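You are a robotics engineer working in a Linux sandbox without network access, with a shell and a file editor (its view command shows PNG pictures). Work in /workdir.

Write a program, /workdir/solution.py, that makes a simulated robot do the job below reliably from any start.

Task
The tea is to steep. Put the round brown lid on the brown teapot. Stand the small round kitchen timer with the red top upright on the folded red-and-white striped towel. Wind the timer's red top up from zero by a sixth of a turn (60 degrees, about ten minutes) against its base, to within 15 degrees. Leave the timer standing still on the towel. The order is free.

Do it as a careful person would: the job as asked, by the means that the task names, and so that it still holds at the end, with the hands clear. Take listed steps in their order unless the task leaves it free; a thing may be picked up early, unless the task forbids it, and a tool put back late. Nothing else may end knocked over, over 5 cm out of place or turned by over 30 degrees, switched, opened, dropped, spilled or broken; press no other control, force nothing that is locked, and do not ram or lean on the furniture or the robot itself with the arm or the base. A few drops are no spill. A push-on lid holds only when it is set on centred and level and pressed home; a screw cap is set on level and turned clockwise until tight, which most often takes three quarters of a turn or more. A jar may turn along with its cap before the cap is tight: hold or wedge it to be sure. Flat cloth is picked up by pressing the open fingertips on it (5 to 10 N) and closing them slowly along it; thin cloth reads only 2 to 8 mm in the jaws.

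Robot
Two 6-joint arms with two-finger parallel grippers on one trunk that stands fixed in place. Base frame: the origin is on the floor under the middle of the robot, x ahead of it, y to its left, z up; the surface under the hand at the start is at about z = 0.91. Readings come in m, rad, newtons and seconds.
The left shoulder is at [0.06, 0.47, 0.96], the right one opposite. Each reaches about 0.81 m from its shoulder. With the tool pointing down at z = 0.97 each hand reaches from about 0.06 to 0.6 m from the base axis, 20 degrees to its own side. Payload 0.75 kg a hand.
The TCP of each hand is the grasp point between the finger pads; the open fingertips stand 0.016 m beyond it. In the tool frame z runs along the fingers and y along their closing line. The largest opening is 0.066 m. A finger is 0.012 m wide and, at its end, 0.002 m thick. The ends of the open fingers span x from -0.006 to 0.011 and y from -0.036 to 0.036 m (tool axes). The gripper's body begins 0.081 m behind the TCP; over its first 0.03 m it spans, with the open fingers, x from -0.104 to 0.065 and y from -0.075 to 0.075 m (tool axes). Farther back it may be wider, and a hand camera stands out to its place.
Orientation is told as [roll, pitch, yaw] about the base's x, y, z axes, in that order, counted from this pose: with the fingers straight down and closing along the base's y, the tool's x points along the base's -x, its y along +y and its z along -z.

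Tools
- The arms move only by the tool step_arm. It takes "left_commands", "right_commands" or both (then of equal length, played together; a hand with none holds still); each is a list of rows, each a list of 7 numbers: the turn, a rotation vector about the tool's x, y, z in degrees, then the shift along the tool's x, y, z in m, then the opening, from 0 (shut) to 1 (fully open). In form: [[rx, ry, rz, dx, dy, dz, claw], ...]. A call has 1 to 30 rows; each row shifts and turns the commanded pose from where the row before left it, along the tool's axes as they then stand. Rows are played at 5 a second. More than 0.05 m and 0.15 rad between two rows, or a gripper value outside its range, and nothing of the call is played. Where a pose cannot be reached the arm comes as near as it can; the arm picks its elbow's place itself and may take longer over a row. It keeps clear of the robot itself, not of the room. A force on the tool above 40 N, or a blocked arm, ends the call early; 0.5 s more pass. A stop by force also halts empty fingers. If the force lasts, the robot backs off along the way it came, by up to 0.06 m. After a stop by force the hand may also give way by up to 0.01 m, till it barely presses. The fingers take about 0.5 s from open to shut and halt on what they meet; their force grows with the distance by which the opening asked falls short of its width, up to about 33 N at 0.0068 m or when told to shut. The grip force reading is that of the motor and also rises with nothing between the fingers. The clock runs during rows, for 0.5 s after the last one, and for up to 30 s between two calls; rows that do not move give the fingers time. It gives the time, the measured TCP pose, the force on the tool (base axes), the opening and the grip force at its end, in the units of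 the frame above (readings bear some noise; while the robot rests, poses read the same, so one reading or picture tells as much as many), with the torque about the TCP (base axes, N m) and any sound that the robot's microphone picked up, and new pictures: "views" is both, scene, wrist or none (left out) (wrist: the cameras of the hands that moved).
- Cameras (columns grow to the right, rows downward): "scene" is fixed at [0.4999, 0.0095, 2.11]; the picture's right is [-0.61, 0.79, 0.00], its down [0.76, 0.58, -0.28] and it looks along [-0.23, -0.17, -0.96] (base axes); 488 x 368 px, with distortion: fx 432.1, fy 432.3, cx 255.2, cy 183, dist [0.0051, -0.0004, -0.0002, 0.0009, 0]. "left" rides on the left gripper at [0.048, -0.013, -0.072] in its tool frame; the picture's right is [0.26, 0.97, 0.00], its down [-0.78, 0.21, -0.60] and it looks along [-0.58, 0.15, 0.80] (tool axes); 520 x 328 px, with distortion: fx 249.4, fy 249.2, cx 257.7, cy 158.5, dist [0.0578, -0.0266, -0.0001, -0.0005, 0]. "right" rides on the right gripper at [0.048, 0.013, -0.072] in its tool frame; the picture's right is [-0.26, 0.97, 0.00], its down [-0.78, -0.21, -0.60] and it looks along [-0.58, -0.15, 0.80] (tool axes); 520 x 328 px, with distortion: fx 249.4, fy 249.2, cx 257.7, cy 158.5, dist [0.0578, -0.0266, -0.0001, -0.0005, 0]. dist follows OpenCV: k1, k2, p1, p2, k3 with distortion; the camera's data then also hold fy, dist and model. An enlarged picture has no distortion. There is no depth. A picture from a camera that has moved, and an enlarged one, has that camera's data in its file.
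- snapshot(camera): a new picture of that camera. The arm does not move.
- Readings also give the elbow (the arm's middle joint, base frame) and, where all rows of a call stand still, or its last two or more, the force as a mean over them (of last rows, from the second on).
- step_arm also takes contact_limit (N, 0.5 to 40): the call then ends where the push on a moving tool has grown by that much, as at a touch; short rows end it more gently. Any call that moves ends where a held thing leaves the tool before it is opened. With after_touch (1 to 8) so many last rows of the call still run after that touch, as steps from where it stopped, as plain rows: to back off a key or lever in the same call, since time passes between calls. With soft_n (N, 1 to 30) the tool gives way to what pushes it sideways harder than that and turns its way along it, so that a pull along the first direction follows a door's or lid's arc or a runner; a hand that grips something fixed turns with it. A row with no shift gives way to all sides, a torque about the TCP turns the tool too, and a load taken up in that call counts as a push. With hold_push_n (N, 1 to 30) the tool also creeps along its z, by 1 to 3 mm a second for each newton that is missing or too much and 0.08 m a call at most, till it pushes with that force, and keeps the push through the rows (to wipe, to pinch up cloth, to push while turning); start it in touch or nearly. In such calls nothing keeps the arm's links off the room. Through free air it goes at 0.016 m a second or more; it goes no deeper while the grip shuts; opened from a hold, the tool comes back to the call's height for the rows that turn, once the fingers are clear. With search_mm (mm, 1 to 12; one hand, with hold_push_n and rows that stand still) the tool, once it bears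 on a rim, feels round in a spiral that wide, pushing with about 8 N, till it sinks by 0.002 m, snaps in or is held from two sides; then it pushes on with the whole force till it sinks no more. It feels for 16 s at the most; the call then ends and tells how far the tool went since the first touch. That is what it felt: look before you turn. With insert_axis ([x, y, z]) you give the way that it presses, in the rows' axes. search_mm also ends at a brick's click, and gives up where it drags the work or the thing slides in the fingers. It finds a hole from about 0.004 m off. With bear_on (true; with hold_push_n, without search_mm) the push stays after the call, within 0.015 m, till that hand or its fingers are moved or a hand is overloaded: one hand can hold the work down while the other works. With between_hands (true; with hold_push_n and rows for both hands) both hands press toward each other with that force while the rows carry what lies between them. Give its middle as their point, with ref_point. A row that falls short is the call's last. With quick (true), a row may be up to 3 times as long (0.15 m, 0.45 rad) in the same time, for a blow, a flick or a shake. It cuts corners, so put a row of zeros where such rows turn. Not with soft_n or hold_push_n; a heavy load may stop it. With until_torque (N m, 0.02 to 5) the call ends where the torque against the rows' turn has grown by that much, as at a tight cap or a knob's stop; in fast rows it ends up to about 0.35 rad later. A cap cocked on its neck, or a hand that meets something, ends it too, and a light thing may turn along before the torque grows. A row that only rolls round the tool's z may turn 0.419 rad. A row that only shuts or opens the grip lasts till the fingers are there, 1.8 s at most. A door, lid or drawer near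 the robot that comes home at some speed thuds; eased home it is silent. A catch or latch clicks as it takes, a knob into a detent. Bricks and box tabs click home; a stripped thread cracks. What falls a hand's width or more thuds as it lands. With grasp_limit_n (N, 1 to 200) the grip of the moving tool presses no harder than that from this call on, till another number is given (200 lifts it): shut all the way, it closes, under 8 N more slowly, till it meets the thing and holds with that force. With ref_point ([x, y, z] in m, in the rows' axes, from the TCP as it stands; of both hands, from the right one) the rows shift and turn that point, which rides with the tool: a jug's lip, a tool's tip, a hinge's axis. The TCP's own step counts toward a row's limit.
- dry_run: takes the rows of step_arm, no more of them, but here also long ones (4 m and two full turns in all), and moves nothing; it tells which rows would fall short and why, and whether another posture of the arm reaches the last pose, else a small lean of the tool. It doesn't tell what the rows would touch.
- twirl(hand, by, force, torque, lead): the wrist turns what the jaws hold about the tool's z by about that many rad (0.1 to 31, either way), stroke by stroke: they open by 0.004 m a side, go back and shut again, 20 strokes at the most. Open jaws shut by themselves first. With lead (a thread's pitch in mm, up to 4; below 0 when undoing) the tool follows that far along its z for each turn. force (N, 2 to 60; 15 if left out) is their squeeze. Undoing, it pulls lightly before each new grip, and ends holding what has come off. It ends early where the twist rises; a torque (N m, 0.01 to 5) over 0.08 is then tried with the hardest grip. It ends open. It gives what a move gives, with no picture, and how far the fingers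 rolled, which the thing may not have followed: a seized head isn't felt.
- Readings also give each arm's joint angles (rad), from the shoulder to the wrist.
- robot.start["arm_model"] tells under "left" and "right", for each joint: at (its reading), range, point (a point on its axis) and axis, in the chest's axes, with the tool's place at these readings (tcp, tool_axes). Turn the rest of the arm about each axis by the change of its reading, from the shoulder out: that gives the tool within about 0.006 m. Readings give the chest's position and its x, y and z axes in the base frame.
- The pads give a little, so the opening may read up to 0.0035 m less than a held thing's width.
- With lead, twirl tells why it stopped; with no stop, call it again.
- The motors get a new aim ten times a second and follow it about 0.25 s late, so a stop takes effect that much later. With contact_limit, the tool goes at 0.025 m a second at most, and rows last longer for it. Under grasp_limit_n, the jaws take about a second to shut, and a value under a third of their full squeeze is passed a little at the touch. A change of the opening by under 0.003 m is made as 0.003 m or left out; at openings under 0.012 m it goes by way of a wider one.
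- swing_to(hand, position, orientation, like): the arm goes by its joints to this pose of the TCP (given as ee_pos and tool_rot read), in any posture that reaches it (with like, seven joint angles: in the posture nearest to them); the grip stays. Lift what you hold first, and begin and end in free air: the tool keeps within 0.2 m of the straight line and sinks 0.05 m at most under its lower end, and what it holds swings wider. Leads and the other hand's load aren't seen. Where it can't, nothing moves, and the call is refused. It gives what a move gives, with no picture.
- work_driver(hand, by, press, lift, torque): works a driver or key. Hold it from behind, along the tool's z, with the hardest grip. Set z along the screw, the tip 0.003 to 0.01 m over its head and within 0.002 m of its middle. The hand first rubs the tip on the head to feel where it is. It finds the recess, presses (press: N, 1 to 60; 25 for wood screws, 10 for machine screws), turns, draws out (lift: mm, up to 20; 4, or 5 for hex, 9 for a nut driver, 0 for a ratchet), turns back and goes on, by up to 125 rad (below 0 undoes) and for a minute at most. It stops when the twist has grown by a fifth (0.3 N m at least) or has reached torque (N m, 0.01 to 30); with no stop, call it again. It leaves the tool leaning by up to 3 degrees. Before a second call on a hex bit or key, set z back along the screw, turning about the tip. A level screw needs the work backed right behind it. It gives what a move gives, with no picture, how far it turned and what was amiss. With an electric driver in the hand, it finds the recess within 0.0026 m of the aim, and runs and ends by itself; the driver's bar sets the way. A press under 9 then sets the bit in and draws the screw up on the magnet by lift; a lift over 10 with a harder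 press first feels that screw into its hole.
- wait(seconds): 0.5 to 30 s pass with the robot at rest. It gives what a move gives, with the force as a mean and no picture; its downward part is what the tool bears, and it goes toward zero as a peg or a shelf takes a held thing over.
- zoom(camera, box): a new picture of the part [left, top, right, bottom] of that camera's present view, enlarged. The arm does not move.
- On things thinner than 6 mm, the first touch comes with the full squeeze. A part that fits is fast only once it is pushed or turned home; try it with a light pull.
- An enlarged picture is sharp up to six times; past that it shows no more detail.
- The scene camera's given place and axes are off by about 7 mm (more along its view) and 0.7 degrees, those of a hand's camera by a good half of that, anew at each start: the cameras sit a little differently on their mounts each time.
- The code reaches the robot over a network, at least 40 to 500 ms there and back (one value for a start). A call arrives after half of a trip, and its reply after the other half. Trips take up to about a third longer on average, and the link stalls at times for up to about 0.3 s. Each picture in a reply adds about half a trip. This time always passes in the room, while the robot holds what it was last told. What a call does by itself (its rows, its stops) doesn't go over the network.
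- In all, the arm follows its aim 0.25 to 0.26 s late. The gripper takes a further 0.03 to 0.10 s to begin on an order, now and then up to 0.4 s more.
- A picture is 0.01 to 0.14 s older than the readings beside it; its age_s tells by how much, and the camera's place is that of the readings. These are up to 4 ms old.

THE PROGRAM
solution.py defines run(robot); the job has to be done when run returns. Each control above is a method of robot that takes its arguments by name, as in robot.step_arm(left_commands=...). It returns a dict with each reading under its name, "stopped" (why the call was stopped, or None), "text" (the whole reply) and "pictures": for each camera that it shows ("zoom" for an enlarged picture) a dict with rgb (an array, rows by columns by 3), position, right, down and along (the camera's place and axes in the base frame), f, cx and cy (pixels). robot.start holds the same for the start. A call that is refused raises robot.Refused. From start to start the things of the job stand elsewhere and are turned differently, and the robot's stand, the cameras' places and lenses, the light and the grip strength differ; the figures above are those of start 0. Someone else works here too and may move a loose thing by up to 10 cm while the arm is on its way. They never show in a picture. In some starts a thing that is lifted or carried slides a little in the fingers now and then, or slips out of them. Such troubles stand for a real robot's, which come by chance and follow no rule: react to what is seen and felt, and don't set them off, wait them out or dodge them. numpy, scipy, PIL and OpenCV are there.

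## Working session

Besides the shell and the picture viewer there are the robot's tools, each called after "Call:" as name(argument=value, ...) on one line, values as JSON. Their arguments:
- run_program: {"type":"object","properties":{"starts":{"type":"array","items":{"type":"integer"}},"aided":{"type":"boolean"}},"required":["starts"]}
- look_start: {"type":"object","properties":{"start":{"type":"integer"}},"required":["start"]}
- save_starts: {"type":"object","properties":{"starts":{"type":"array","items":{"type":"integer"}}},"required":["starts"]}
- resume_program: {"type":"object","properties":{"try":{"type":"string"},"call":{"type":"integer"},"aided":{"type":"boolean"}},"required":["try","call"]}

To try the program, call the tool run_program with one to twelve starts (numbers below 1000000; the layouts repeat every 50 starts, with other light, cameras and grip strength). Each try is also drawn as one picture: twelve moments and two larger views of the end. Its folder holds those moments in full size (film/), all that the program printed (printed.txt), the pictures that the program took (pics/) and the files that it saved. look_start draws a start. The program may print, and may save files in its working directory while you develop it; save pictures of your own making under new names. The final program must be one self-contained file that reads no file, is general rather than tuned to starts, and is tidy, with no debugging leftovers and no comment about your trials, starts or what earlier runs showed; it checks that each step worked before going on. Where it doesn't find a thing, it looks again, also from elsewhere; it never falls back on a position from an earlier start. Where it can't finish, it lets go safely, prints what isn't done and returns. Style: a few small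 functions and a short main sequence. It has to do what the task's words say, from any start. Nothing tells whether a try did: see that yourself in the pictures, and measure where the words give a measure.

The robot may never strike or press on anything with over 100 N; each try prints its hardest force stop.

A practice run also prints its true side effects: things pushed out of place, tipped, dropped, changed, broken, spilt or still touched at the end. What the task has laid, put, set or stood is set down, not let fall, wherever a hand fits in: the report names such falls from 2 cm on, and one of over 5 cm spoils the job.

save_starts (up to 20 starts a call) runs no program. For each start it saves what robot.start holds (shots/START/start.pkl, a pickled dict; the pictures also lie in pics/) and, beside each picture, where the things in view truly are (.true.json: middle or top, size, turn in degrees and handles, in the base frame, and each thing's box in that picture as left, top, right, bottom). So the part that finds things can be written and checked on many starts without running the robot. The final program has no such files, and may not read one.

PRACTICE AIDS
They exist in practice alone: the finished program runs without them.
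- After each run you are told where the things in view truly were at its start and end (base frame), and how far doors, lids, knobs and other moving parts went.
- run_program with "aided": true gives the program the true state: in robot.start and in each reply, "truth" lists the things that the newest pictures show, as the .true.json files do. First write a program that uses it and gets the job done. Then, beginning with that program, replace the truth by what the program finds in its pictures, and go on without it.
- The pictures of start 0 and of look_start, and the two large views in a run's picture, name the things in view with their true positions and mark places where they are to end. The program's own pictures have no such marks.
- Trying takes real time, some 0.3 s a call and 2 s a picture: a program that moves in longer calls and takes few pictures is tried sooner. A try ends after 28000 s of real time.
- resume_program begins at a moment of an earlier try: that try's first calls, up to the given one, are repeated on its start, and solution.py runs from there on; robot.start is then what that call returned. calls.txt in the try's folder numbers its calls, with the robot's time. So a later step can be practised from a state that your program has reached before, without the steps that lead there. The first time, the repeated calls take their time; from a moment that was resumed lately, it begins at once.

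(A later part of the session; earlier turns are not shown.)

```bash
cd /workdir; for d in $(ls -d runs/*|tail -2); do echo $d; cat $d/out.txt | cut -c1-200; done
```

```text
runs/011_start22
  3   4.4 [ 0.4266 -0.1584  0.91  ] [ 0.6682 -0.0631  0.91  ] [0.4585 0.1701 0.91  ] [0.468 0.001 0.927]
  5   8.6 sight r lid [0.98] raw [ 0.4219 -0.1586  0.9095] -> [ 0.4271 -0.1712  0.9099] [ 0.  -0.1] offs [-0.  -0.1 -0.1 -2.   0.8 -0.2] teapot lid:[0.424, -0.157, 0.93] yaw-9.0 tilt0
  7  11.2 sight r lid [0.92] raw [ 0.4265 -0.1676  0.9099] -> [ 0.4262 -0.1646  0.9103] [ 0.3 -0.1] offs [ 0.  -0.2  0.2 -1.9  0.1 -3.6] teapot lid:[0.424, -0.157, 0.93] yaw-9.0 tilt0
  9  14.7 sight r teapot [0.98] raw [ 0.6693 -0.0718  0.91  ] -> [ 0.6702 -0.071   0.91  ] [0.4 0.4] offs [-0.  -0.1  0.2 -1.9 -0.1 -3.5] teapot:[0.667, -0.056, 0.969] yaw-92.0 tilt0
  9  14.7 lean 1.07
 11  17.3 sight r teapot [0.55] raw [ 0.6695 -0.0699  0.9096] -> [ 0.6705 -0.0695  0.9098] [1.5 0.5] offs [-0.  -0.   0.2 -1.8 -0.4 -3.8] teapot:[0.667, -0.056, 0.969] yaw-92.0 tilt0
 13  21.2 TEXT right hand out of reach, approached as far as the arm can: row 3 (row 3: the arm can't take that pose from this posture; short by 0.012 m and 0.0 rad)
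 14  22.0 FAILED the lid is not where it was
 18  30.2 sight l timer [1.] raw [0.4539 0.1773 0.9104] -> [0.4569 0.162  0.9101] [ 0.1 -0.1] offs [ 0.   0.3  0.2  1.4 -1.8  0.1] kitchen timer:[0.455, 0.171, 0.927] yaw-132.0 tilt0 dial:0.0
 20  32.8 sight l timer [0.82] raw [0.456  0.1672 0.9092] -> [0.4581 0.1682 0.91  ] [ 0.4 -0.3] offs [ 0.   0.5 -0.3  1.1 -1.5  2.5] kitchen timer:[0.455, 0.171, 0.927] yaw-132.0 tilt0 dial:0.0
 22  36.8 sight l timer [0.96] raw [0.4592 0.1664 0.9085] -> [0.4583 0.1668 0.9092] [-0.1 -0.3] offs [ 0.   0.3 -0.2  1.2 -1.4  2.7] kitchen timer:[0.455, 0.171, 0.927] yaw-132.0 tilt0 dial:0.0
 23  38.8   move l [0.456 0.167 0.985 0.2   0.    0.575] miss [-1.  -1.3 -2.1] [-0.5  0.7  0.3] lag [ -3.  -4. -15.  -0.  -7.   3.] F [-14.6, 12.1, -4.1] gap 0.066
 24  39.9   move l [0.458 0.167 0.973 0.2   0.    0.575] miss [ 3.5 -1.7  5.9] [ 0.5 -0.6  0. ] lag [ -3.  -4.   3.  -1. -11.  -0.] F [1.7, -3.3, 7.0] gap 0.066
 25  40.8   move l [0.458 0.167 0.973 0.2   0.    0.575] miss [ 1.8  0.5 -1. ] [ 0.2 -0.3 -0. ] lag [-1. -6.  2. -2. -1.  1.] F [3.6, -2.9, 6.6] gap 0.066
 26  41.8   move l [0.46  0.167 0.964 0.2   0.    0.575] miss [-0.6 -0.7 -0.1] [-0.1  0.2  0.3] lag [-1. -6.  3. -1. -6.  4.] F [3.2, -2.1, 7.2] gap 0.066
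 27  43.3   grip l [0.46  0.167 0.964 0.2   0.    0.575] miss [-0.2 -0.7  0. ] [ 0.   0.1 -0. ] lag [-1. -6.  3. -1. -6.  4.] F [0.7, -0.8, 8.1] gap 0.0608
 28  43.3    TRUE picked kitchen timer:[0.455, 0.171, 0.927] yaw-132.0 tilt0 dial:1.6
 29  44.4   move l [0.46  0.167 0.957 0.2   0.    0.575] miss [ 1.3 -0.2  7.4] [ 0.3 -0.6  0.1] lag [ -1.   1.  15.   2. -15.   2.] F [9.5, -8.2, 19.5] gap 0.0608
 30  44.4    TRUE pressed kitchen timer:[0.456, 0.17, 0.927] yaw-130.0 tilt0 dial:3.7
 31  47.2   move l [ 0.459  0.165  0.957  0.2    0.    -0.575] miss [1.6 1.3 7.6] [-1.1 -1.5 -0.3] lag [ 3. 15. -8. -2. 17. -3.] F [-10.5, 7.4, 3.4] gap 0.0608
 32  47.2    TRUE turned kitchen timer:[0.457, 0.169, 0.928] yaw-131.0 tilt1 dial:68.4
 34  50.6   move l [ 0.456  0.173  1.026  0.2    0.    -0.575] miss [  1.1  -0.6 -27. ] [1.7 2.5 0.2] lag [ -2. -47. -12.   1.   6.   9.] F [-1.2, -0.8, -9.6] gap 0.066
 35  50.6    TRUE released kitchen timer:[0.454, 0.169, 0.927] yaw-129.0 tilt0 dial:67.6
 38  53.4 scale [np.float64(140.0), np.float64(66.7)] share 0.85 kitchen timer:[0.454, 0.169, 0.927] yaw-129.0 tilt0 dial:67.4
 40  56.1 sight l timer [0.9] raw [0.4553 0.1657 0.909 ] -> [0.4557 0.1656 0.9093] [0.6 0.1] offs [ 0.   0.3 -0.2  1.1 -1.5  2.3] kitchen timer:[0.454, 0.169, 0.927] yaw-129.0 tilt0 dial:67.1
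 41  58.0   move l [0.449 0.171 0.984 0.4   0.    0.   ] miss [-3.7  2.4 10.5] [-0.1 -0.9 -0.1] lag [  5.  -7. -11.  -0. -11.   4.] F [-11.7, 9.8, -2.0] gap 0.066
 42  58.8   move l [0.449 0.171 0.984 0.4   0.    0.   ] miss [ 0.6 -0.   2.4] [ 0.  -0.8 -0.1] lag [  5.   1. -18.  -1.   3.   3.] F [-6.7, 6.2, 1.2] gap 0.066
 43  59.7   move l [0.449 0.171 0.984 0.4   0.    0.   ] miss [ 0.7 -0.  -1.3] [ 0.  -0.1  0.1] lag [  5.  -2. -19.  -1.   8.   5.] F [-12.0, 10.7, -3.7] gap 0.066
 44  60.8   move l [0.453 0.168 0.973 0.4   0.    0.   ] miss [-0.8 -0.3 -1.1] [0.1 0.8 0.1] lag [  0.  -8. -10.  -2.  -9.   4.] F [-13.7, 10.4, -1.4] gap 0.066
 45  61.9   move l [0.456 0.166 0.964 0.4   0.    0.   ] miss [ 3.2 -0.3  7.9] [ 0.1 -1.2  0.1] lag [ 0. -0.  0. -2. -7.  4.] F [1.9, -2.1, 7.3] gap 0.066
 46  62.7   move l [0.456 0.166 0.964 0.4   0.    0.   ] miss [1.  0.6 0.1] [-0.2 -0.2 -0.1] lag [ 0. -2.  1.  1. -4.  1.] F [-0.9, 0.6, 3.2] gap 0.066
 47  64.2   grip l [0.456 0.166 0.964 0.4   0.    0.   ] miss [ 0.8  0.6 -0.9] [-0.2 -0.  -0.1] lag [ 0. -2.  1.  1. -4.  1.] F [-1.2, -0.4, 5.7] gap 0.0608
 48  65.7   move l [0.457 0.166 1.019 0.4   0.    0.   ] miss [ -1.6   0.6 -25.9] [-0.1  3.1  0.2] lag [  1. -39. -18.   2.   4.   3.] F [-2.6, 1.7, -11.1] gap 0.0608
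 51  69.9   move l [4.680e-01 1.000e-03 1.001e+00 4.100e-01 0.000e+00 0.000e+00] miss [ 3.   3.8 -2.8] [-0.  -0.2 -0.2] lag [  7. -22.  -2.  -2.  -2.   4.] F [9.2, -11.0, 6.2] gap 0.0608
 52  70.8   move l [0.468 0.001 0.998 0.41  0.    0.   ] miss [ -0.4  -1.8 -11.4] [0.2 1.2 0.2] lag [  5. -37.  -9.  -5.  -2.   6.] F [19.0, -19.8, 5.2] gap 0.0608
 53  71.8   move l [0.468 0.001 0.986 0.41  0.    0.   ] miss [ 1.1 -1.4 -7.4] [0.1 0.8 0.3] lag [ -2. -57.   7.  -0. -11.   3.] F [22.9, -26.7, 5.4] gap 0.0608
 54  72.7   move l [0.468 0.001 0.979 0.41  0.    0.   ] miss [ 0.6 -0.1 -0.9] [0.  0.2 0. ] lag [ -2. -65.  19.  -1. -20.   3.] F [23.0, -28.2, 5.8] gap 0.0608
 55  73.8   move l [0.468 0.001 0.972 0.41  0.    0.   ] miss [-0.1 -0.5  8.1] [ 0.1 -1.  -0. ] lag [ -0. -47.  10.  -2. -11.   1.] F [20.8, -24.7, 7.9] gap 0.0608
 57  77.1   move l [0.458 0.013 1.038 0.41  0.    0.   ] miss [  1.    0.2 -35.6] [-0.1  3.5  0.2] lag [ -0. -44. -27.   2.  10.   3.] F [-1.9, 2.7, -8.9] gap 0.066
 60  80.7    TRUE end kitchen timer:[0.466, 0.004, 0.944] yaw-142.0 tilt0 dial:64.1 folded tea towel:[0.462, 0.006, 0.918] yaw95.0 tilt0
runs/011_start5
  3   4.5 [ 0.375  -0.2987  0.91  ] [ 0.6109 -0.1879  0.91  ] [0.3029 0.2525 0.91  ] [0.36  0.007 0.927]
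  5   8.2 sight r lid [1.] raw [ 0.3832 -0.3065  0.9088] -> [ 0.3775 -0.3008  0.9099] [-0.1  0. ] offs [ 0.  -0.1 -0.2  1.2  0.6  0.1] teapot lid:[0.384, -0.305, 0.93] yaw80.0 tilt0
  7  10.9 FAILED the lid is not where it was
 11  17.6 sight l timer [1.] raw [0.3041 0.2356 0.9159] -> [0.3015 0.2387 0.9102] [ 0. -0.] offs [-0.   0.4  0.5 -0.1  0.1 -0. ] kitchen timer:[0.308, 0.247, 0.927] yaw-81.0 tilt0 dial:0.0
 13  20.5 sight l timer [1.] raw [0.3025 0.2445 0.9111] -> [0.3013 0.2481 0.9104] [ 0.3 -0.4] offs [ 0.  -0.2  0.8 -0.4  0.5  2.5] kitchen timer:[0.308, 0.247, 0.927] yaw-81.0 tilt0 dial:0.0
 15  24.3 sight l timer [0.96] raw [0.3009 0.2468 0.9095] -> [0.3006 0.2481 0.9099] [0.3 0.2] offs [ 0.  -0.3  0.9 -0.5  0.7  2.5] kitchen timer:[0.308, 0.247, 0.927] yaw-81.0 tilt0 dial:0.0
 16  26.2   move l [0.298 0.249 0.986 0.2   0.    0.575] miss [-0.6 -1.6  1. ] [0.1 0.1 0.5] lag [ -4.   5. -12.  -2.  -4.   5.] F [-3.8, 2.8, 2.6] gap 0.0661
 17  27.4   move l [0.3   0.248 0.974 0.2   0.    0.575] miss [ 2.4 -1.2  4.1] [ 0.3 -0.4  0.5] lag [-4.  6. -0.  1. -9.  6.] F [-0.9, -1.2, 8.7] gap 0.0661
 18  28.5   move l [0.3   0.248 0.974 0.2   0.    0.575] miss [ 0.6  0.1 -1.5] [ 0.  -0.2  0.2] lag [-4.  4. -4.  3. -0.  6.] F [-0.2, -1.7, 6.9] gap 0.0661
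 19  29.6   move l [0.302 0.248 0.964 0.2   0.    0.575] miss [-0.4 -1.3  1.4] [-0.   0.1  0.2] lag [-4.  6. -1.  0. -8.  0.] F [-0.2, -1.9, 6.9] gap 0.0661
 20  31.1   grip l [0.302 0.248 0.964 0.2   0.    0.575] miss [-0.2 -0.6  1.5] [-0.   0.   0.1] lag [-4.  6. -1.  0. -8.  0.] F [-2.9, 2.3, 6.1] gap 0.0612
 21  31.1    TRUE picked kitchen timer:[0.308, 0.246, 0.927] yaw-81.0 tilt0 dial:2.2
 22  32.4   move l [0.302 0.248 0.957 0.2   0.    0.575] miss [ 1.7 -0.3  7.7] [ 0.2 -0.5  0.3] lag [ -2.  16.  15.   2. -24.   4.] F [-2.5, -0.6, 21.2] gap 0.0612
 23  32.4    TRUE pressed kitchen timer:[0.31, 0.245, 0.927] yaw-80.0 tilt0 dial:4.1
 24  35.3   move l [ 0.301  0.247  0.957  0.2    0.    -0.575] miss [2.7 1.2 6.5] [-1.5 -1.6 -0.4] lag [  0.  28.  -5.   3.  13. -11.] F [-8.2, 7.5, 10.9] gap 0.0612
 25  35.3    TRUE turned kitchen timer:[0.31, 0.244, 0.927] yaw-80.0 tilt0 dial:69.3
 27  38.9   move l [ 0.299  0.254  1.027  0.2    0.    -0.575] miss [ -2.1  -1.6 -14.4] [1.3 1.9 0.5] lag [ -5. -26. -19.   1.   6.   8.] F [-0.1, -1.5, -9.7] gap 0.0661
 28  38.9    TRUE released kitchen timer:[0.306, 0.244, 0.927] yaw-77.0 tilt0 dial:68.5
 31  41.9 scale [None, None] share 0.9 kitchen timer:[0.306, 0.244, 0.927] yaw-77.0 tilt0 dial:68.1
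 34  47.3 scale [np.float64(-167.5), np.float64(4.2)] share 0.825 kitchen timer:[0.306, 0.244, 0.927] yaw-77.0 tilt0 dial:67.6
 37  50.6 scale [np.float64(-167.4), np.float64(66.5)] share 0.7875 kitchen timer:[0.306, 0.244, 0.927] yaw-77.0 tilt0 dial:67.3
 39  54.9 sight l timer [1.] raw [0.2987 0.2471 0.91  ] -> [0.2988 0.2469 0.91  ] [ 0.3 -0.3] offs [ 0.  -0.4  1.  -0.5  0.5  2.5] kitchen timer:[0.306, 0.244, 0.927] yaw-77.0 tilt0 dial:66.9
 40  56.9   move l [0.293 0.253 0.985 0.4   0.    0.   ] miss [-5.2  1.4  1.6] [-0.3 -0.7 -0.3] lag [  2.   4. -16.   6.  -8.  -7.] F [-6.2, 10.1, -2.4] gap 0.0661
 41  57.9   move l [0.293 0.253 0.985 0.4   0.    0.   ] miss [ 1.1 -0.5  0.8] [ 0.2 -0.4 -0.2] lag [  3.   5. -16.   0.  -2.  -6.] F [-8.1, 6.7, -4.8] gap 0.0661
 42  59.0   move l [0.296 0.25  0.974 0.4   0.    0.   ] miss [2.9 0.1 4.9] [ 0.  -0.7 -0.1] lag [ 1.  8. -5. -1. -3.  0.] F [0.7, 0.5, 7.4] gap 0.0661
 43  59.9   move l [0.296 0.25  0.974 0.4   0.    0.   ] miss [1.5 0.4 0.8] [ 0. -0.  0.] lag [ 3.  4.  1. -3. -5.  4.] F [-0.6, -2.3, 7.4] gap 0.0661
 44  61.1   move l [0.299 0.247 0.965 0.4   0.    0.   ] miss [-0.4  0.4 -0.8] [0. 0. 0.] lag [ 2.  4. -2. -1. -3.  3.] F [-0.9, -1.2, 7.2] gap 0.0661
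 45  62.6   grip l [0.299 0.247 0.965 0.4   0.    0.   ] miss [-0.4  0.4 -1.5] [0.  0.1 0. ] lag [ 2.  4. -2. -1. -3.  3.] F [-3.6, 2.3, 4.8] gap 0.0608
 46  64.2   move l [0.299 0.248 1.018 0.4   0.    0.   ] miss [ -1.9   0.3 -16.4] [0.1 2.6 0.1] lag [  3. -33. -17.  -3.   4.   5.] F [2.2, -0.7, -11.6] gap 0.0608
 49  69.2   move l [0.36  0.007 1.    0.394 0.    0.   ] miss [4.3 1.4 4.6] [-0.3  0.  -0.1] lag [  1. -11.   5.   6. -14.  -4.] F [2.7, -1.9, 5.0] gap 0.0608
 50  70.1   move l [0.36  0.007 1.    0.394 0.    0.   ] miss [  1.1  -0.9 -10. ] [ 0.4  0.7 -0. ] lag [  1. -26.  -1.  -2.  -4.  -0.] F [5.8, -9.9, 3.9] gap 0.0608
 51  71.3   move l [0.36  0.007 0.99  0.394 0.    0.   ] miss [-0.   0.1 -6.7] [0.1 0.8 0.1] lag [  1. -38.  -1.  -1.  -6.   3.] F [10.3, -15.5, 1.7] gap 0.0608
 52  73.0   move l [0.36  0.007 0.971 0.394 0.    0.   ] miss [ 0.8  0.3 11.3] [ 0.  -1.2  0.1] lag [  1. -22.   6.  -0.  -9.   3.] F [8.5, -14.5, 9.8] gap 0.0608
 54  76.6   move l [0.351 0.02  1.038 0.394 0.    0.   ] miss [  0.1  -0.2 -29.4] [0.2 3.3 0.1] lag [  1. -43. -17.  -3.   4.   3.] F [0.9, 0.1, -9.3] gap 0.0661
 57  80.3    TRUE end kitchen timer:[0.367, 0.004, 0.944] yaw-93.0 tilt0 dial:63.3 folded tea towel:[0.363, -0.005, 0.918] yaw-110.0 tilt0
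```

```bash
cd /workdir; ls; ls dev runs; cat dev/main.py
```

```text
dev
pics
runs
shots
solution.py
start0
dev:
chk.py
core.py
fing.py
fing2.py
fitarm.py
fric.py
gt.py
lib0.py
log.py
m1.png
m2.png
main.py
mk.sh
mont.py
old
p1_vision.py
p2_hand.py
p9_log.py
prof.py
prof2.py
summ.py
t_col.py
t_scene.py
t_towel.py
v1.py
x1.py
x2.py
x3.py
x4.py
x5.py

runs:
003_start4
004_start14
004_start3
005_start3
006_start14
007_start14
008_start4
009_start5
010_start5
011_start22
011_start5
"""Put the lid on the teapot, wind the timer by a sixth of a turn and stand it on the towel."""
from collections import namedtuple
from functools import partial

import cv2
import numpy as np
from numpy.linalg import inv, norm
from scipy.ndimage import binary_closing, find_objects, label, map_coordinates, maximum_filter1d
from scipy.optimize import least_squares
from scipy.spatial.transform import Rotation

COUNTER, TOWEL_TOP, LID_SEAT = 0.91, 0.927, 1.021
UP, LEVEL = np.array([0.0, 0.0, 1.0]), np.array([1.0, 1.0, 0.0])
WIND = np.radians(64)  # a little over a sixth of a turn: the timer runs while it is carried

# A round thing, in metres from its foot: the colour, radius and height of the disc that it shows
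# from above, its clearest edge with that edge's rings of (radius, height), and the height and
# width at which it is gripped.
Shape = namedtuple("Shape", "name colour radius height edge rings grip width")
TIMER = Shape("timer", "red", 0.031, 0.053, "red",
              [(0.0305, 0.049), (0.029, 0.055), (0.0278, 0.057), (0.0195, 0.061)], 0.047, 0.061)
LID = Shape("lid", "brown", 0.043, 0.008, "brown",
            [(0.0364, 0.0), (0.043, 0.008), (0.041, 0.0103), (0.029, 0.0163), (0.011, 0.0195)], 0.035, 0.019)
POT = Shape("teapot", "brown", 0.07, 0.06, "hole", [(0.0384, 0.1155)], None, None)

# The back, tip and front edges of one open finger, and other points, in the tool's frame.
FINGER = np.array([[(14.6, 48.0, -15.0), (8.3, 35.4, 15.7)],
                   [(8.3, 33.0, 15.7), (-1.45, 33.0, 15.7)],
                   [(-1.45, 33.0, 15.7), (-12.2, 35.9, -15.0)]]) / 1000
WRIST, PADS = np.array([0, 0, -0.2]), np.array([0.003, 0, 0.007])
NEAR, MIDWAY, FAR = np.array([(-0.015, 0, 0.06), (-0.03, 0, 0.11), (-0.07, 0, 0.17)])


class Failed(Exception):
    """A step did not work."""


# ---------------------------------------------------------------- geometry

def frame(turn=(0, 0, 0), shift=(0, 0, 0)):
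    """The 4 x 4 pose with this rotation vector and origin."""
    pose = np.eye(4)
    pose[:3, :3], pose[:3, 3] = cv2.Rodrigues(np.array(turn, float))[0], shift
    return pose


def twist(pose):
    """A pose's rotation vector and origin."""
    return np.r_[Rotation.from_matrix(pose[:3, :3]).as_rotvec(), pose[:3, 3]]


def apply(pose, points):
    return points @ pose[:3, :3].T + pose[:3, 3]


def at_height(point, z):
    return np.r_[point[:2], z]


def ring(radius, z, angles):
    return np.c_[radius * np.cos(angles), radius * np.sin(angles), np.full(len(angles), z)]


def tamed(errors):
    """Errors, in units of their spread, shrunk so that stray ones count for little."""
    return np.sign(errors) * np.sqrt(np.log1p(np.square(errors)))


# ---------------------------------------------------------------- seeing

def is_colour(colour, rgb):
    """Which pixels are red, brown or dark."""
    r, g, b = np.moveaxis(rgb, -1, 0)
    if colour == "dark":
        return np.maximum(r, np.maximum(g, b)) < 75
    low, high = {"red": (-0.2, 0.22), "brown": (0.3, 0.6)}[colour]
    return (r - b > 0.25 * r + 3) & (g - b > low * (r - b)) & (g - b < high * (r - b))


class View:
    """A white-balanced picture with its camera."""

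    def __init__(self, picture, pose=None):
        rgb = cv2.GaussianBlur(picture["rgb"].astype(np.float32), (0, 0), 0.7)
        pale = rgb.min(2)
        self.rgb = rgb * 200 / np.median(rgb[pale >= np.percentile(pale, 70)], 0)
        axes = Rotation.from_matrix(np.transpose([picture[name] for name in ("right", "down", "along")]))
        self.pose = frame(axes.as_rotvec(), picture["position"]) if pose is None else pose
        self.focal = np.array([picture["f"], picture.get("fy", picture["f"])])
        self.middle = np.array([picture["cx"], picture["cy"]])
        self.lens = picture.get("dist", (0, 0))[:2]

    def pixels(self, points, pose=np.eye(4)):
        """Where points of a thing at this pose show."""
        local = apply(inv(self.pose) @ pose, points)
        flat = local[..., :2] / np.maximum(local[..., 2:], 1e-3)
        square = np.minimum(np.sum(flat ** 2, -1, keepdims=True), 2.0)
        return flat * (1 + self.lens[0] * square + self.lens[1] * square ** 2) * self.focal + self.middle

    def colours(self, pixels):
        """The colours at these pixels; black outside the picture."""
        at = [pixels[..., 1], pixels[..., 0]]
        return np.stack([map_coordinates(self.rgb[..., c], at, order=1) for c in range(3)], -1)

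    def edges(self, kind, pixels, normals, reach):
        """The best edge of this kind along each outward normal, and whether there is one."""
        steps = np.arange(-reach - 2, reach + 2.1, 0.5)
        rgb = self.colours(pixels[:, None] + steps[:, None] * normals[:, None])
        inside, outside = rgb[:, :-8], rgb[:, 8:]
        if kind == "hole":
            channel, fits = 0, is_colour("brown", outside) & (inside[..., 0] < 0.7 * outside[..., 0])
        else:
            channel, fits = 2, is_colour(kind, inside) & ~is_colour(kind, outside)
        rise = rgb[:, 5:-3, channel] - rgb[:, 3:-5, channel]
        fits &= (inside.max(-1) > 0) & (rise > 5)
        row, best = np.arange(len(pixels)), np.argmax((rise * fits)[:, 1:-1], 1) + 1
        before, peak, after = (rise[row, best + k] for k in (-1, 0, 1))
        fine = np.clip(0.5 * (before - after) / np.minimum(before - 2 * peak + after, -1e-6), -1, 1)
        return pixels + (steps[best + 4] + 0.5 * fine)[:, None] * normals, fits[row, best]


def round_outline(shape, view, pose):
    """The kind of a round thing's edge, points on its outline and their normals in the picture."""
    angles = np.linspace(0, 2 * np.pi, 240, endpoint=False)
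    points = np.vstack([ring(radius, z, angles) for radius, z in shape.rings])
    normals = ring(1, 0, angles[::3])[:, :2]
    return shape.edge, points[np.argmax(view.pixels(points, pose) @ normals.T, 0)], normals


def finger_outline(view, pose):
    """The same for the two open fingers."""
    edges = np.vstack([FINGER, FINGER[:, ::-1] * [1, -1, 1]])
    along = np.diff(view.pixels(edges, pose), axis=1)[:, 0]
    normals = along[:, ::-1] * [-1, 1] / norm(along, axis=1, keepdims=True)
    return "dark", np.vstack(np.linspace(edges[:, 0], edges[:, 1], 12)[1:-1]), np.tile(normals, (10, 1))


def fit(view, outline, pose, turn, shift, reach=16):
    """Move a pose, known to within turn and shift, till the outline lies on the picture's edges.

    Gives the share of the outline that was found, and the pose."""
    change, spread = np.zeros(6), np.repeat([turn, shift], 3)

    def moved(change):
        return pose @ frame(change[:3], change[3:])

    def miss(change):
        return found * np.sum((view.pixels(points, moved(change)) - edges) * normals, 1)

    for span in (reach, reach / 2, 4, 3, 2):
        kind, points, normals = outline(view, moved(change))
        edges, found = view.edges(kind, view.pixels(points, moved(change)), normals, span)
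        change = least_squares(lambda change: np.r_[tamed(miss(change) / (span / 4)), change / spread],
                               change, x_scale=spread, max_nfev=8).x
    return np.mean(found & (np.abs(miss(change)) < 1)), moved(change)


def from_above(view, z, cell):
    """The counter's reachable part as a grid of points at this height, and the colour seen at each."""
    x, y = np.meshgrid(np.arange(0.15, 0.87, cell), np.arange(-0.62, 0.62, cell), indexing="ij")
    points = np.stack([x, y, np.full_like(x, z)], -1)
    return points, view.colours(view.pixels(points))


def discs(view, shape, ground, cell=0.003):
    """The likeliest places for a round thing's foot: discs of its colour and size with none around them."""
    points, rgb = from_above(view, ground + shape.height, cell)
    own = is_colour(shape.colour, rgb)
    size = int(1.5 * shape.radius / cell)
    radius = np.hypot(*np.mgrid[-size:size + 1, -size:size + 1]) * cell / shape.radius
    disc, around = radius < 0.95, (radius > 1.1) & (radius < 1.45)
    score = cv2.filter2D(own - 1.0 * (~own & ~is_colour("dark", rgb)), -1, disc / disc.sum())
    score -= cv2.filter2D(1.5 * own, -1, around / around.sum())
    for _ in range(3):
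        best = np.unravel_index(np.argmax(score), score.shape)
        if score[best] > 0.15:
            yield at_height(points[best], ground)
        score[norm(points - points[best], axis=-1) < 1.5 * shape.radius] = -1


def find_round(shape, view):
    """The foot of a round thing in a view from afar, or None."""
    fits = [fit(view, partial(round_outline, shape), frame(shift=foot), 0.005, 0.01, reach=8)
            for foot in discs(view, shape, COUNTER)]
    share, pose = max(fits, key=lambda found: found[0], default=(0, None))
    return at_height(pose[:3, 3], COUNTER) if share > 0.6 else None


def find_towel(view, cell=0.003):
    """The middle of the towel's top, where the red stripes are densest. Or None."""
    points, rgb = from_above(view, TOWEL_TOP, cell)
    red = cv2.GaussianBlur(1.0 * is_colour("red", rgb), (0, 0), 0.05 / cell, borderType=cv2.BORDER_CONSTANT)
    return points[np.unravel_index(np.argmax(red), red.shape)] if red.max() > 0.38 else None


def unrolled(view, pose, low, high, angles):
    """The colours round the timer's side between two heights, a column for each angle."""
    return view.colours(view.pixels(np.array([ring(0.0306, z, angles) for z in np.linspace(low, high, 12)]), pose))


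def read_scale(view, pose):
    """The direction of the timer's red mark and the angle that its scale shows there; None where unseen."""
    x, y, _ = apply(inv(pose), view.pose[:3, 3])
    angles = np.arctan2(y, x) + np.radians(np.arange(-60, 60.1, 0.5))
    base = unrolled(view, pose, 0.026, 0.031, angles).mean(0)
    red = cv2.GaussianBlur((base[:, 0] - base[:, 1]) / (base[:, 0] + 20), (0, 0), 1.5).ravel()
    if red.max() < 0.3:
        return None, None
    mark = angles[np.argmax(red)]
    band = unrolled(view, pose, 0.0425, 0.0465, angles)[..., 1]
    ink = band.min(0) < 0.72 * maximum_filter1d(band.mean(0), 41)
    for (number,) in find_objects(label(binary_closing(ink, np.ones(9)))[0]):
        past, width = mark - np.mean(angles[number]), np.degrees(np.ptp(angles[number]))
        if abs(past) < np.radians(32) and 3 < width < 22 and 8 < number.start < number.stop < len(angles) - 8:
            return mark, past + (np.pi / 3 if width > 10 else 0)  # the wide "10" or the narrow "0"
    return mark, None


# ---------------------------------------------------------------- a hand

class Hand:
    """One arm with its gripper and camera. It learns its joints' offsets from the things it sees.

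    A place for it is (x, y, z, lean, roll, yaw): the tool leans from straight down away from the
    shoulder, rolls about its own axis and yaws about the upright."""

    JOINTS = [0, 1, 3, 4, 5, 6]
    PITCHING = np.array([0, 1, 1, 0, 1, 0])

    def __init__(self, robot, side):
        self.robot, self.side = robot, side
        model, chest = robot.start["arm_model"][side], np.array(robot.start["chest position"])
        self.zero, self.axes, pivots = (np.array(model[key])[self.JOINTS] for key in ("at", "axis", "point"))
        self.pivots, self.shoulder = pivots + chest, pivots[1] + chest
        self.tool = frame(Rotation.from_matrix(np.transpose(model["tool_axes"])).as_rotvec(), model["tcp"] + chest)
        self.offsets, self.sightings, self.opening, self.grips = np.zeros(6), [], 1.0, 0
        self.read(robot.start)
        self.mount = inv(self.pose) @ View(robot.start["pictures"][side]).pose
        self.place = None

    def read(self, reply):
        self.reply = reply
        self.joints = np.array(reply[self.side + "_joint angles"])[self.JOINTS]
        self.gap = reply[self.side + "_finger_gap"]

    def forward(self, joints):
        """The tool's pose at these joint angles."""
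        pose = np.eye(4)
        for angle, axis, pivot in zip(joints - self.zero, self.axes, self.pivots):
            link = frame(angle * axis)
            link[:3, 3] = pivot - link[:3, :3] @ pivot
            pose = pose @ link
        return pose @ self.tool

    @property
    def pose(self):
        """Where the tool truly is."""
        return self.forward(self.joints + self.offsets)

    def away(self, point):
        """How far a point lies from the shoulder, seen from above."""
        return norm((point - self.shoulder) * LEVEL)

    def pose_at(self, place):
        x, y, _ = place[:3] - self.shoulder
        lean, roll, yaw = place[3:]
        return frame((np.arctan2(y, x) + yaw) * UP, place[:3]) @ frame((0, np.pi - lean, 0)) @ frame(roll * UP)

    def place_for(self, point, at, least_lean, roll=0.0, yaw=0.0):
        """The place that has a point at `at` in the tool's frame, leaning as far as it must to reach."""
        for lean in np.arange(least_lean, 1.3, 0.01):
            place = np.r_[point, lean, roll, yaw]
            for _ in range(4):
                place[:3] = point - self.pose_at(place)[:3, :3] @ at
            if norm(apply(self.pose_at(place), WRIST) - self.shoulder) < 0.592:
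                return place
        raise Failed("out of reach")

    def solve(self, place, joints):
        """True joint angles near these for a place; unless it yaws, with the forearm unrolled."""
        goal, free = inv(self.pose_at(place)), np.array([1, 1, 1, place[5] != 0, 1, 1])
        joints = joints * free

        def miss(joints):
            return twist(goal @ self.forward(joints)) * [0.2, 0.2, 0.2, 1, 1, 1]

        for _ in range(4):
            now = miss(joints)
            slope = np.transpose([miss(joints + nudge) - now for nudge in 1e-4 * np.diag(free)]) / 1e-4
            joints = joints - np.linalg.solve(slope.T @ slope + 2e-5 * np.eye(6), slope.T @ now)
        return joints

    def play(self, aims, **options):
        """Send the arm's aim through these poses."""
        rows = []
        for aim in aims:
            step = twist(inv(self.aim) @ aim)
            count = int(max(norm(step[:3]) / 0.145, norm(step[3:]) / 0.048)) + 1
            for left in range(count, 0, -1):
                step = twist(inv(self.aim) @ aim) / left
                self.aim = self.aim @ frame(step[:3], step[3:])
                rows.append([*np.degrees(step[:3]).tolist(), *step[3:].tolist(), self.opening])
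        for first in range(0, len(rows), 30):
            self.read(self.robot.step_arm(**{self.side + "_commands": rows[first:first + 30]}, **options))
            if self.reply["stopped"]:
                self.aim, self.place[:3] = self.forward(self.joints), self.pose[:3, 3]
                raise Failed(self.reply["stopped"])

    def move(self, place, speed=0.15, lag=0.0):
        """Move in a straight line, with each joint aimed beyond its goal by its lag."""
        change = place - self.place
        count = int(max(norm(change[:3]) * 5 / speed, norm(change[3:]) / 0.13)) + 1
        joints, aims = self.joints + self.offsets, []
        for between in np.linspace(self.place, place, count + 1)[1:]:
            joints = self.solve(between, joints)
            aims.append(self.forward(joints - self.offsets + lag))
        self.play(aims)
        self.place, self.lag = place, joints - self.offsets + lag - self.joints

    def go(self, point, at, lean, roll=0.0, yaw=0.0, speed=0.15):
        """Move through free air till a point lies at `at` in the tool's frame."""
        self.move(self.place_for(point, at, lean, roll, yaw), speed)

    def lower(self, place, within):
        """Come down to a place, making up for the soft joints' lag till the tool is that near."""
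        for attempt in range(8):
            place[2] = min(place[2], self.pose[2, 3])
            self.move(place, 0.04, self.lag if attempt else self.lag * self.PITCHING)
            miss, push = self.pose[:3, 3] - place[:3], self.aim[:3, 3] - self.forward(self.joints)[:3, 3]
            if norm(miss[:2]) < within and miss[2] < within:
                return
            if norm(push[:2]) > 0.02 or push[2] < -0.012:
                raise Failed("something is in the hand's way")

    def press(self, depth):
        """Aim this much lower; gives how far the tool sank."""
        start = self.pose[2, 3]
        self.move(np.r_[self.place[:2], start - depth, self.place[3:]], 0.02, self.lag * self.PITCHING)
        return start - self.pose[2, 3]

    def park(self):
        """Rise clear of everything and swing out of the scene camera's way."""
        home = self.shoulder + [0.19, 0.06 * self.shoulder[1], 0.2]
        if self.place is not None and norm(self.place[:3] - home) < 0.001:
            return
        if self.place is not None:
            self.go(at_height(self.place, 1.13), np.zeros(3), *self.place[3:])
        self.place = np.r_[home, 0, 0, 0]
        self.aim = self.pose_at(self.place)
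        angles = Rotation.from_matrix(self.aim[:3, :3] @ np.diag([-1, 1, -1])).as_euler("xyz")
        self.read(self.robot.swing_to(hand=self.side, position=home.tolist(), orientation=angles.tolist(),
                                      like=self.robot.start[self.side + "_joint angles"]))

    def grip(self, shape):
        """Shut the fingers on a thing."""
        self.opening, self.grips = 0.0, self.grips + 1
        self.play([self.aim] * 3)
        if abs(self.gap - shape.width) > 0.003:
            raise Failed(f"the {shape.name} is not in the fingers")

    def release(self):
        """Open the fingers and draw them back."""
        self.opening = 1.0
        self.play([self.aim] * 3)
        self.go(self.place[:3] + 0.03 * UP, 0.04 * UP, *self.place[3:], speed=0.06)

    def view(self):
        """A picture from the hand's camera, placed where that truly is."""
        self.play([self.aim], views="wrist")
        view = View(self.reply["pictures"][self.side], self.pose @ self.mount)
        if not self.sightings:  # the open fingers in it tell how the camera sits on the hand
            share, tool = fit(view, finger_outline, self.pose, 0.004, 0.004, reach=28)
            if share > 0.7:
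                self.mount = inv(tool) @ view.pose
                view.pose = self.pose @ self.mount
        return view

    def zoom(self, point):
        """An enlarged picture of what lies round a point."""
        self.play([self.aim])
        view = View(self.robot.start["pictures"][self.side], self.pose @ self.mount)
        half = np.array([73, 46])
        middle = np.clip(view.pixels(point), half, view.rgb.shape[1::-1] - half).astype(int)
        reply = self.robot.zoom(camera=self.side, box=np.r_[middle - half, middle + half].tolist())
        return View(reply["pictures"]["zoom"], view.pose)

    def learn(self, shape, seen, ground):
        """Fit the joints' offsets so that all things seen stand upright on their ground and stay put.

        Gives the foot of the thing just seen."""
        self.sightings.append(((shape.name, self.grips), self.joints, inv(self.pose) @ seen, ground))

        def misfit(offsets):
            errors, last = [], {}
            for name, joints, in_hand, ground in self.sightings:
                pose = self.forward(joints + offsets) @ in_hand
                spot = pose[:2, 3]
                errors += [*pose[:2, 2] / 0.024, (pose[2, 3] - ground) / 0.003, *(spot - last.get(name, spot)) / 0.004]
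                last[name] = spot
            return np.r_[2 * tamed(np.array(errors)), offsets / [0.02, 0.02, 0.02, 0.06, 0.06, 0.06]]

        self.offsets = least_squares(misfit, self.offsets, x_scale=0.01).x
        return (self.pose @ self.sightings[-1][2])[:3, 3]


# ---------------------------------------------------------------- handling

def sight(hand, shape, foot, slack=0.012):
    """Look at a thing that should stand within `slack` of `foot`. Gives where its foot is."""
    view = hand.view()
    ground = min(COUNTER, TOWEL_TOP, LID_SEAT, key=lambda z: abs(z - foot[2]))
    guesses = [guess for guess in (foot, *discs(view, shape, ground)) if norm(guess - foot) < slack]
    fits = [fit(view, partial(round_outline, shape), frame(shift=guess), 0.05, 0.02) for guess in guesses]
    share, seen = max(fits, key=lambda found: found[0])
    if share < 0.4 or norm(seen[:3, 3] - foot) > slack:
        raise Failed(f"the {shape.name} is not where it was")
    return hand.learn(shape, seen, ground)


def inspect(hand, shape, foot):
    """Measure a thing that was seen from afar, from two sides."""
    hand.go(foot + shape.height * UP, FAR, 0.1)
    foot = sight(hand, shape, foot, 0.1)
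    hand.go(foot + shape.height * UP, MIDWAY, 0.5, roll=0.3)
    return sight(hand, shape, foot, 0.03)


def pick(hand, shape, foot, lean, yaw=0.0):
    """Look once more from near by, close in and grip. Gives the thing's pose in the tool's frame."""
    hand.go(foot + shape.grip * UP, NEAR, lean, yaw=yaw)
    foot = sight(hand, shape, foot, 0.02)
    for short in (0.022, 0.01, 0):
        hand.lower(hand.place_for(foot + shape.grip * UP, PADS + short * UP, lean, yaw=yaw), 0.002)
    hand.grip(shape)
    return inv(hand.pose) @ frame(shift=foot)


def set_down(hand, shape, held, goal, z):
    """Bring a held thing over its goal at height z, lower it, feel that it is borne there and let go."""
    hand.go(at_height(apply(hand.pose, held[:3, 3]), z), held[:3, 3], hand.place[3], speed=0.08)
    share, seen = fit(hand.view(), partial(round_outline, shape), hand.pose @ held, 0.08, 0.004)
    if share > 0.25:  # it may have slid in the fingers
        held = inv(hand.pose) @ seen
    lean = np.arctan2(-held[0, 2], -held[2, 2])
    hand.go(at_height(goal, z), held[:3, 3], lean)
    for height, within in ((0.02, 0.002), (0.011, 0.0012)):
        hand.lower(hand.place_for(goal + height * UP, held[:3, 3], lean), within)
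    hand.press(apply(hand.pose, held[:3, 3])[2] - goal[2] + 0.009)
    if abs(apply(hand.pose, held[:3, 3])[2] - goal[2]) > 0.004:
        raise Failed(f"the {shape.name} does not sit down there")
    hand.release()


def read_dial(hand, foot):
    """Look round the timer for its mark and face it. Gives the angle that it shows, or None."""
    x, y, _ = hand.shoulder - foot
    sides = list(np.arctan2(y, x) + np.array([0, 1.7, 3.0, -1.7]))
    for _ in range(6):
        side = sides.pop(0)
        eye = foot + ring(0.13, 0.26, np.array([side]))[0]
        x, y, _ = hand.shoulder - eye
        roll = (np.arctan2(y, x) - side + np.pi) % (2 * np.pi) - np.pi
        hand.go(eye, hand.mount[:3, 3], 0.0, np.clip(roll, -2.85, 2.85))
        view = hand.zoom(foot + 0.035 * UP)
        share, pose = fit(view, partial(round_outline, TIMER), frame(shift=foot), 0.01, 0.01, reach=40)
        mark, angle = read_scale(view, pose)
        if mark is not None and np.cos(mark - side) > 0.87:
            return angle
        if mark is not None:
            sides.insert(0, mark)
        if not sides:
            return None
```

```bash
cd /workdir; cat dev/log.py; cat dev/x5.py; cat dev/mk.sh; cat dev/mont.py
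```

```text
# ---- development logging
import pickle, functools, time as _time
class Recorder:
    def __init__(s, robot): s.r=robot; s.start=robot.start; s.Refused=robot.Refused; s.log=[('start',{},robot.start)]; s.t=0; s.truth={}
    def __getattr__(s, n):
        f=getattr(s.r,n)
        def g(**k):
            o=f(**k); s.log.append((n,k,{a:b for a,b in o.items() if a!='text'})); s.t=o.get('time',s.t)
            for x in o.get('truth',[]): s.truth[x['name']]=x
            if o.get('stopped'): say('STOPPED',n,o['stopped'])
            for l in o.get('text','').split('\n'):
                if any(w in l.lower() for w in ('sound','heard','thud','click','short')): say('TEXT',l)
            return o
        return g
OUT=open('out.txt','w'); REC=None; EXTRA=[]
def say(*a):
    print(f'{len(REC.log)-1:3} {REC.t:5.1f}',*[np.round(x,4) if isinstance(x,(np.ndarray,float,np.floating)) else x for x in a],file=OUT,flush=True)
def tru(*names):
    out=[]
    for n in names:
        t=REC.truth.get(n)
        if t: out.append(f"{n}:{t['now']}" if n=='dial' else f"{n}:{t['centre']} yaw{t['yaw']} tilt{t['tilt']}")
    return ' '.join(out)
NAMES={'timer':('kitchen timer','dial'),'lid':('teapot lid',),'teapot':('teapot',),'knob':('teapot lid',)}
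def peek(tag,*names):
    if 'truth' in REC.start: REC.snapshot(camera='scene'); say('   TRUE',tag,tru(*names))
def st(h,tag=''):
    m=twist(inv(h.pose_at(h.place))@h.pose); d=h.pose[:3,3]-h.place[:3]; u=(h.place[:3]-h.shoulder)*LEVEL; u/=norm(u); m[3:]=d@u,d@np.cross(UP,u),d[2]
    say(f"  {tag} {h.side[0]}",h.place.round(3),'miss',(m[3:]*1000).round(1),np.degrees(m[:3]).round(1),'lag',(h.lag*1000).round(),'F',h.reply[h.side+'_wrist_force'],'gap',h.gap)
def _wrap(owner,name,after):
    f=getattr(owner,name) if isinstance(owner,type) else owner[name]
    @functools.wraps(f)
    def g(*a,**k):
        r=f(*a,**k); after(r,*a,**k); return r
    setattr(owner,name,g) if isinstance(owner,type) else owner.__setitem__(name,g)
_G=globals(); _fits=[]
_wrap(_G,'fit',lambda r,*a,**k:_fits.append(r))
def _learn(r,h,shape,seen,ground):
    share=[q for q,p in _fits if p is seen]; P=h.pose@h.sightings[-1][2]
    say('sight',h.side[0],shape.name,np.round(share,2),'raw',seen[:3,3],'->',r,np.degrees(P[:2,2]).round(1),'offs',np.degrees(h.offsets).round(1),tru(*NAMES[shape.name]))
_wrap(Hand,'learn',_learn)
def _move(r,h,place,speed=0.15,lag=0):
    if speed<0.1: st(h,f'move')
_wrap(Hand,'move',_move)
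_wrap(Hand,'grip',lambda r,h,s:st(h,'grip'))
_wrap(Hand,'zoom',lambda r,h,p:EXTRA.append(('zoom',len(REC.log)-1,r.pose,p)))
_wrap(_G,'read_scale',lambda r,v,p:(say('scale',[None if x is None else round(np.degrees(x),1) for x in r],'share',_fits[-1][0],tru('kitchen timer','dial')),EXTRA.append(('scale',len(REC.log)-1,v.pose,p))))
_run=run
def run(robot):
    global REC
    REC=Recorder(robot)
    try: _run(REC)
    finally: pickle.dump((REC.log,EXTRA),open('log.pkl','wb'))

def run(robot):
    L,R=Hand(robot,'left'),Hand(robot,'right')
    L.park(); R.park()
    v=View(robot.snapshot(camera='scene')['pictures']['scene'])
    D,P,T,W=find_round(LID,v),find_round(POT,v),find_round(TIMER,v),find_towel(v); say(D,P,T,W)
    try:
        D=inspect(R,LID,D)
        R.go(P+0.119*UP,MIDWAY,0.4); P=sight(R,POT,P,0.05)
        lean=R.place_for(at_height(P,LID_SEAT+0.02+LID.grip),PADS,0.4)[3]; say('lean',lean)
        R.go(P+0.15*UP,np.array([-0.005,0,0.04]),lean); P=sight(R,POT,P,0.02)
        R.go(at_height(D,1.09),PADS,lean)
        held=pick(R,LID,D,lean); peek('picked','teapot lid')
        set_down(R,LID,held,at_height(P,LID_SEAT),1.07); peek('set','teapot lid','teapot')
        R.view(); R.go(P+0.14*UP,MIDWAY,0.5); R.zoom(P+0.13*UP); R.view()
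        R.go(P+0.14*UP,np.array([-0.01,0,0.1]),0.9); R.zoom(P+0.13*UP); R.view()
    except Failed as e: say('FAILED',e)
    R.park()
    T=inspect(L,TIMER,T)
    for lean,turn in ((0.2,1.15),):
        held=pick(L,TIMER,T,lean,yaw=turn/2); peek('picked','kitchen timer','dial')
        T=apply(L.pose,held[:3,3]); lag=L.lag*L.PITCHING
        L.move(L.place_for(T+0.04*UP,PADS,lean,yaw=turn/2),0.05,lag); peek('pressed','kitchen timer','dial')
        L.move(L.place_for(T+0.04*UP,PADS,lean,yaw=-turn/2),0.05,lag); peek('turned','kitchen timer','dial')
        L.release(); peek('released','kitchen timer','dial')
        a=read_dial(L,T)
    held=pick(L,TIMER,T,L.place_for(W+0.07*UP,PADS,0.4)[3])
    set_down(L,TIMER,held,W,0.965); L.park(); peek('end','kitchen timer','dial','folded tea towel')
#!/bin/bash
cd /workdir; cat dev/main.py "$@" dev/log.py > solution.py
import sys,cv2,numpy as np
def montage(ims,cols,out,labels=None):
    h=max(i.shape[0] for i in ims); w=max(i.shape[1] for i in ims)
    rows=(len(ims)+cols-1)//cols
    M=np.zeros((rows*h,cols*w,3),np.uint8)
    for k,i in enumerate(ims):
        r,c=divmod(k,cols); M[r*h:r*h+i.shape[0],c*w:c*w+i.shape[1]]=i
        if labels: cv2.putText(M,str(labels[k]),(c*w+4,r*h+16),0,0.5,(0,255,255),1)
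    cv2.imwrite(out,M)
if __name__=='__main__':
    cols=int(sys.argv[2]); fs=sys.argv[3:]
    montage([cv2.imread(f) for f in fs],cols,sys.argv[1],[f[-28:] for f in fs])
```

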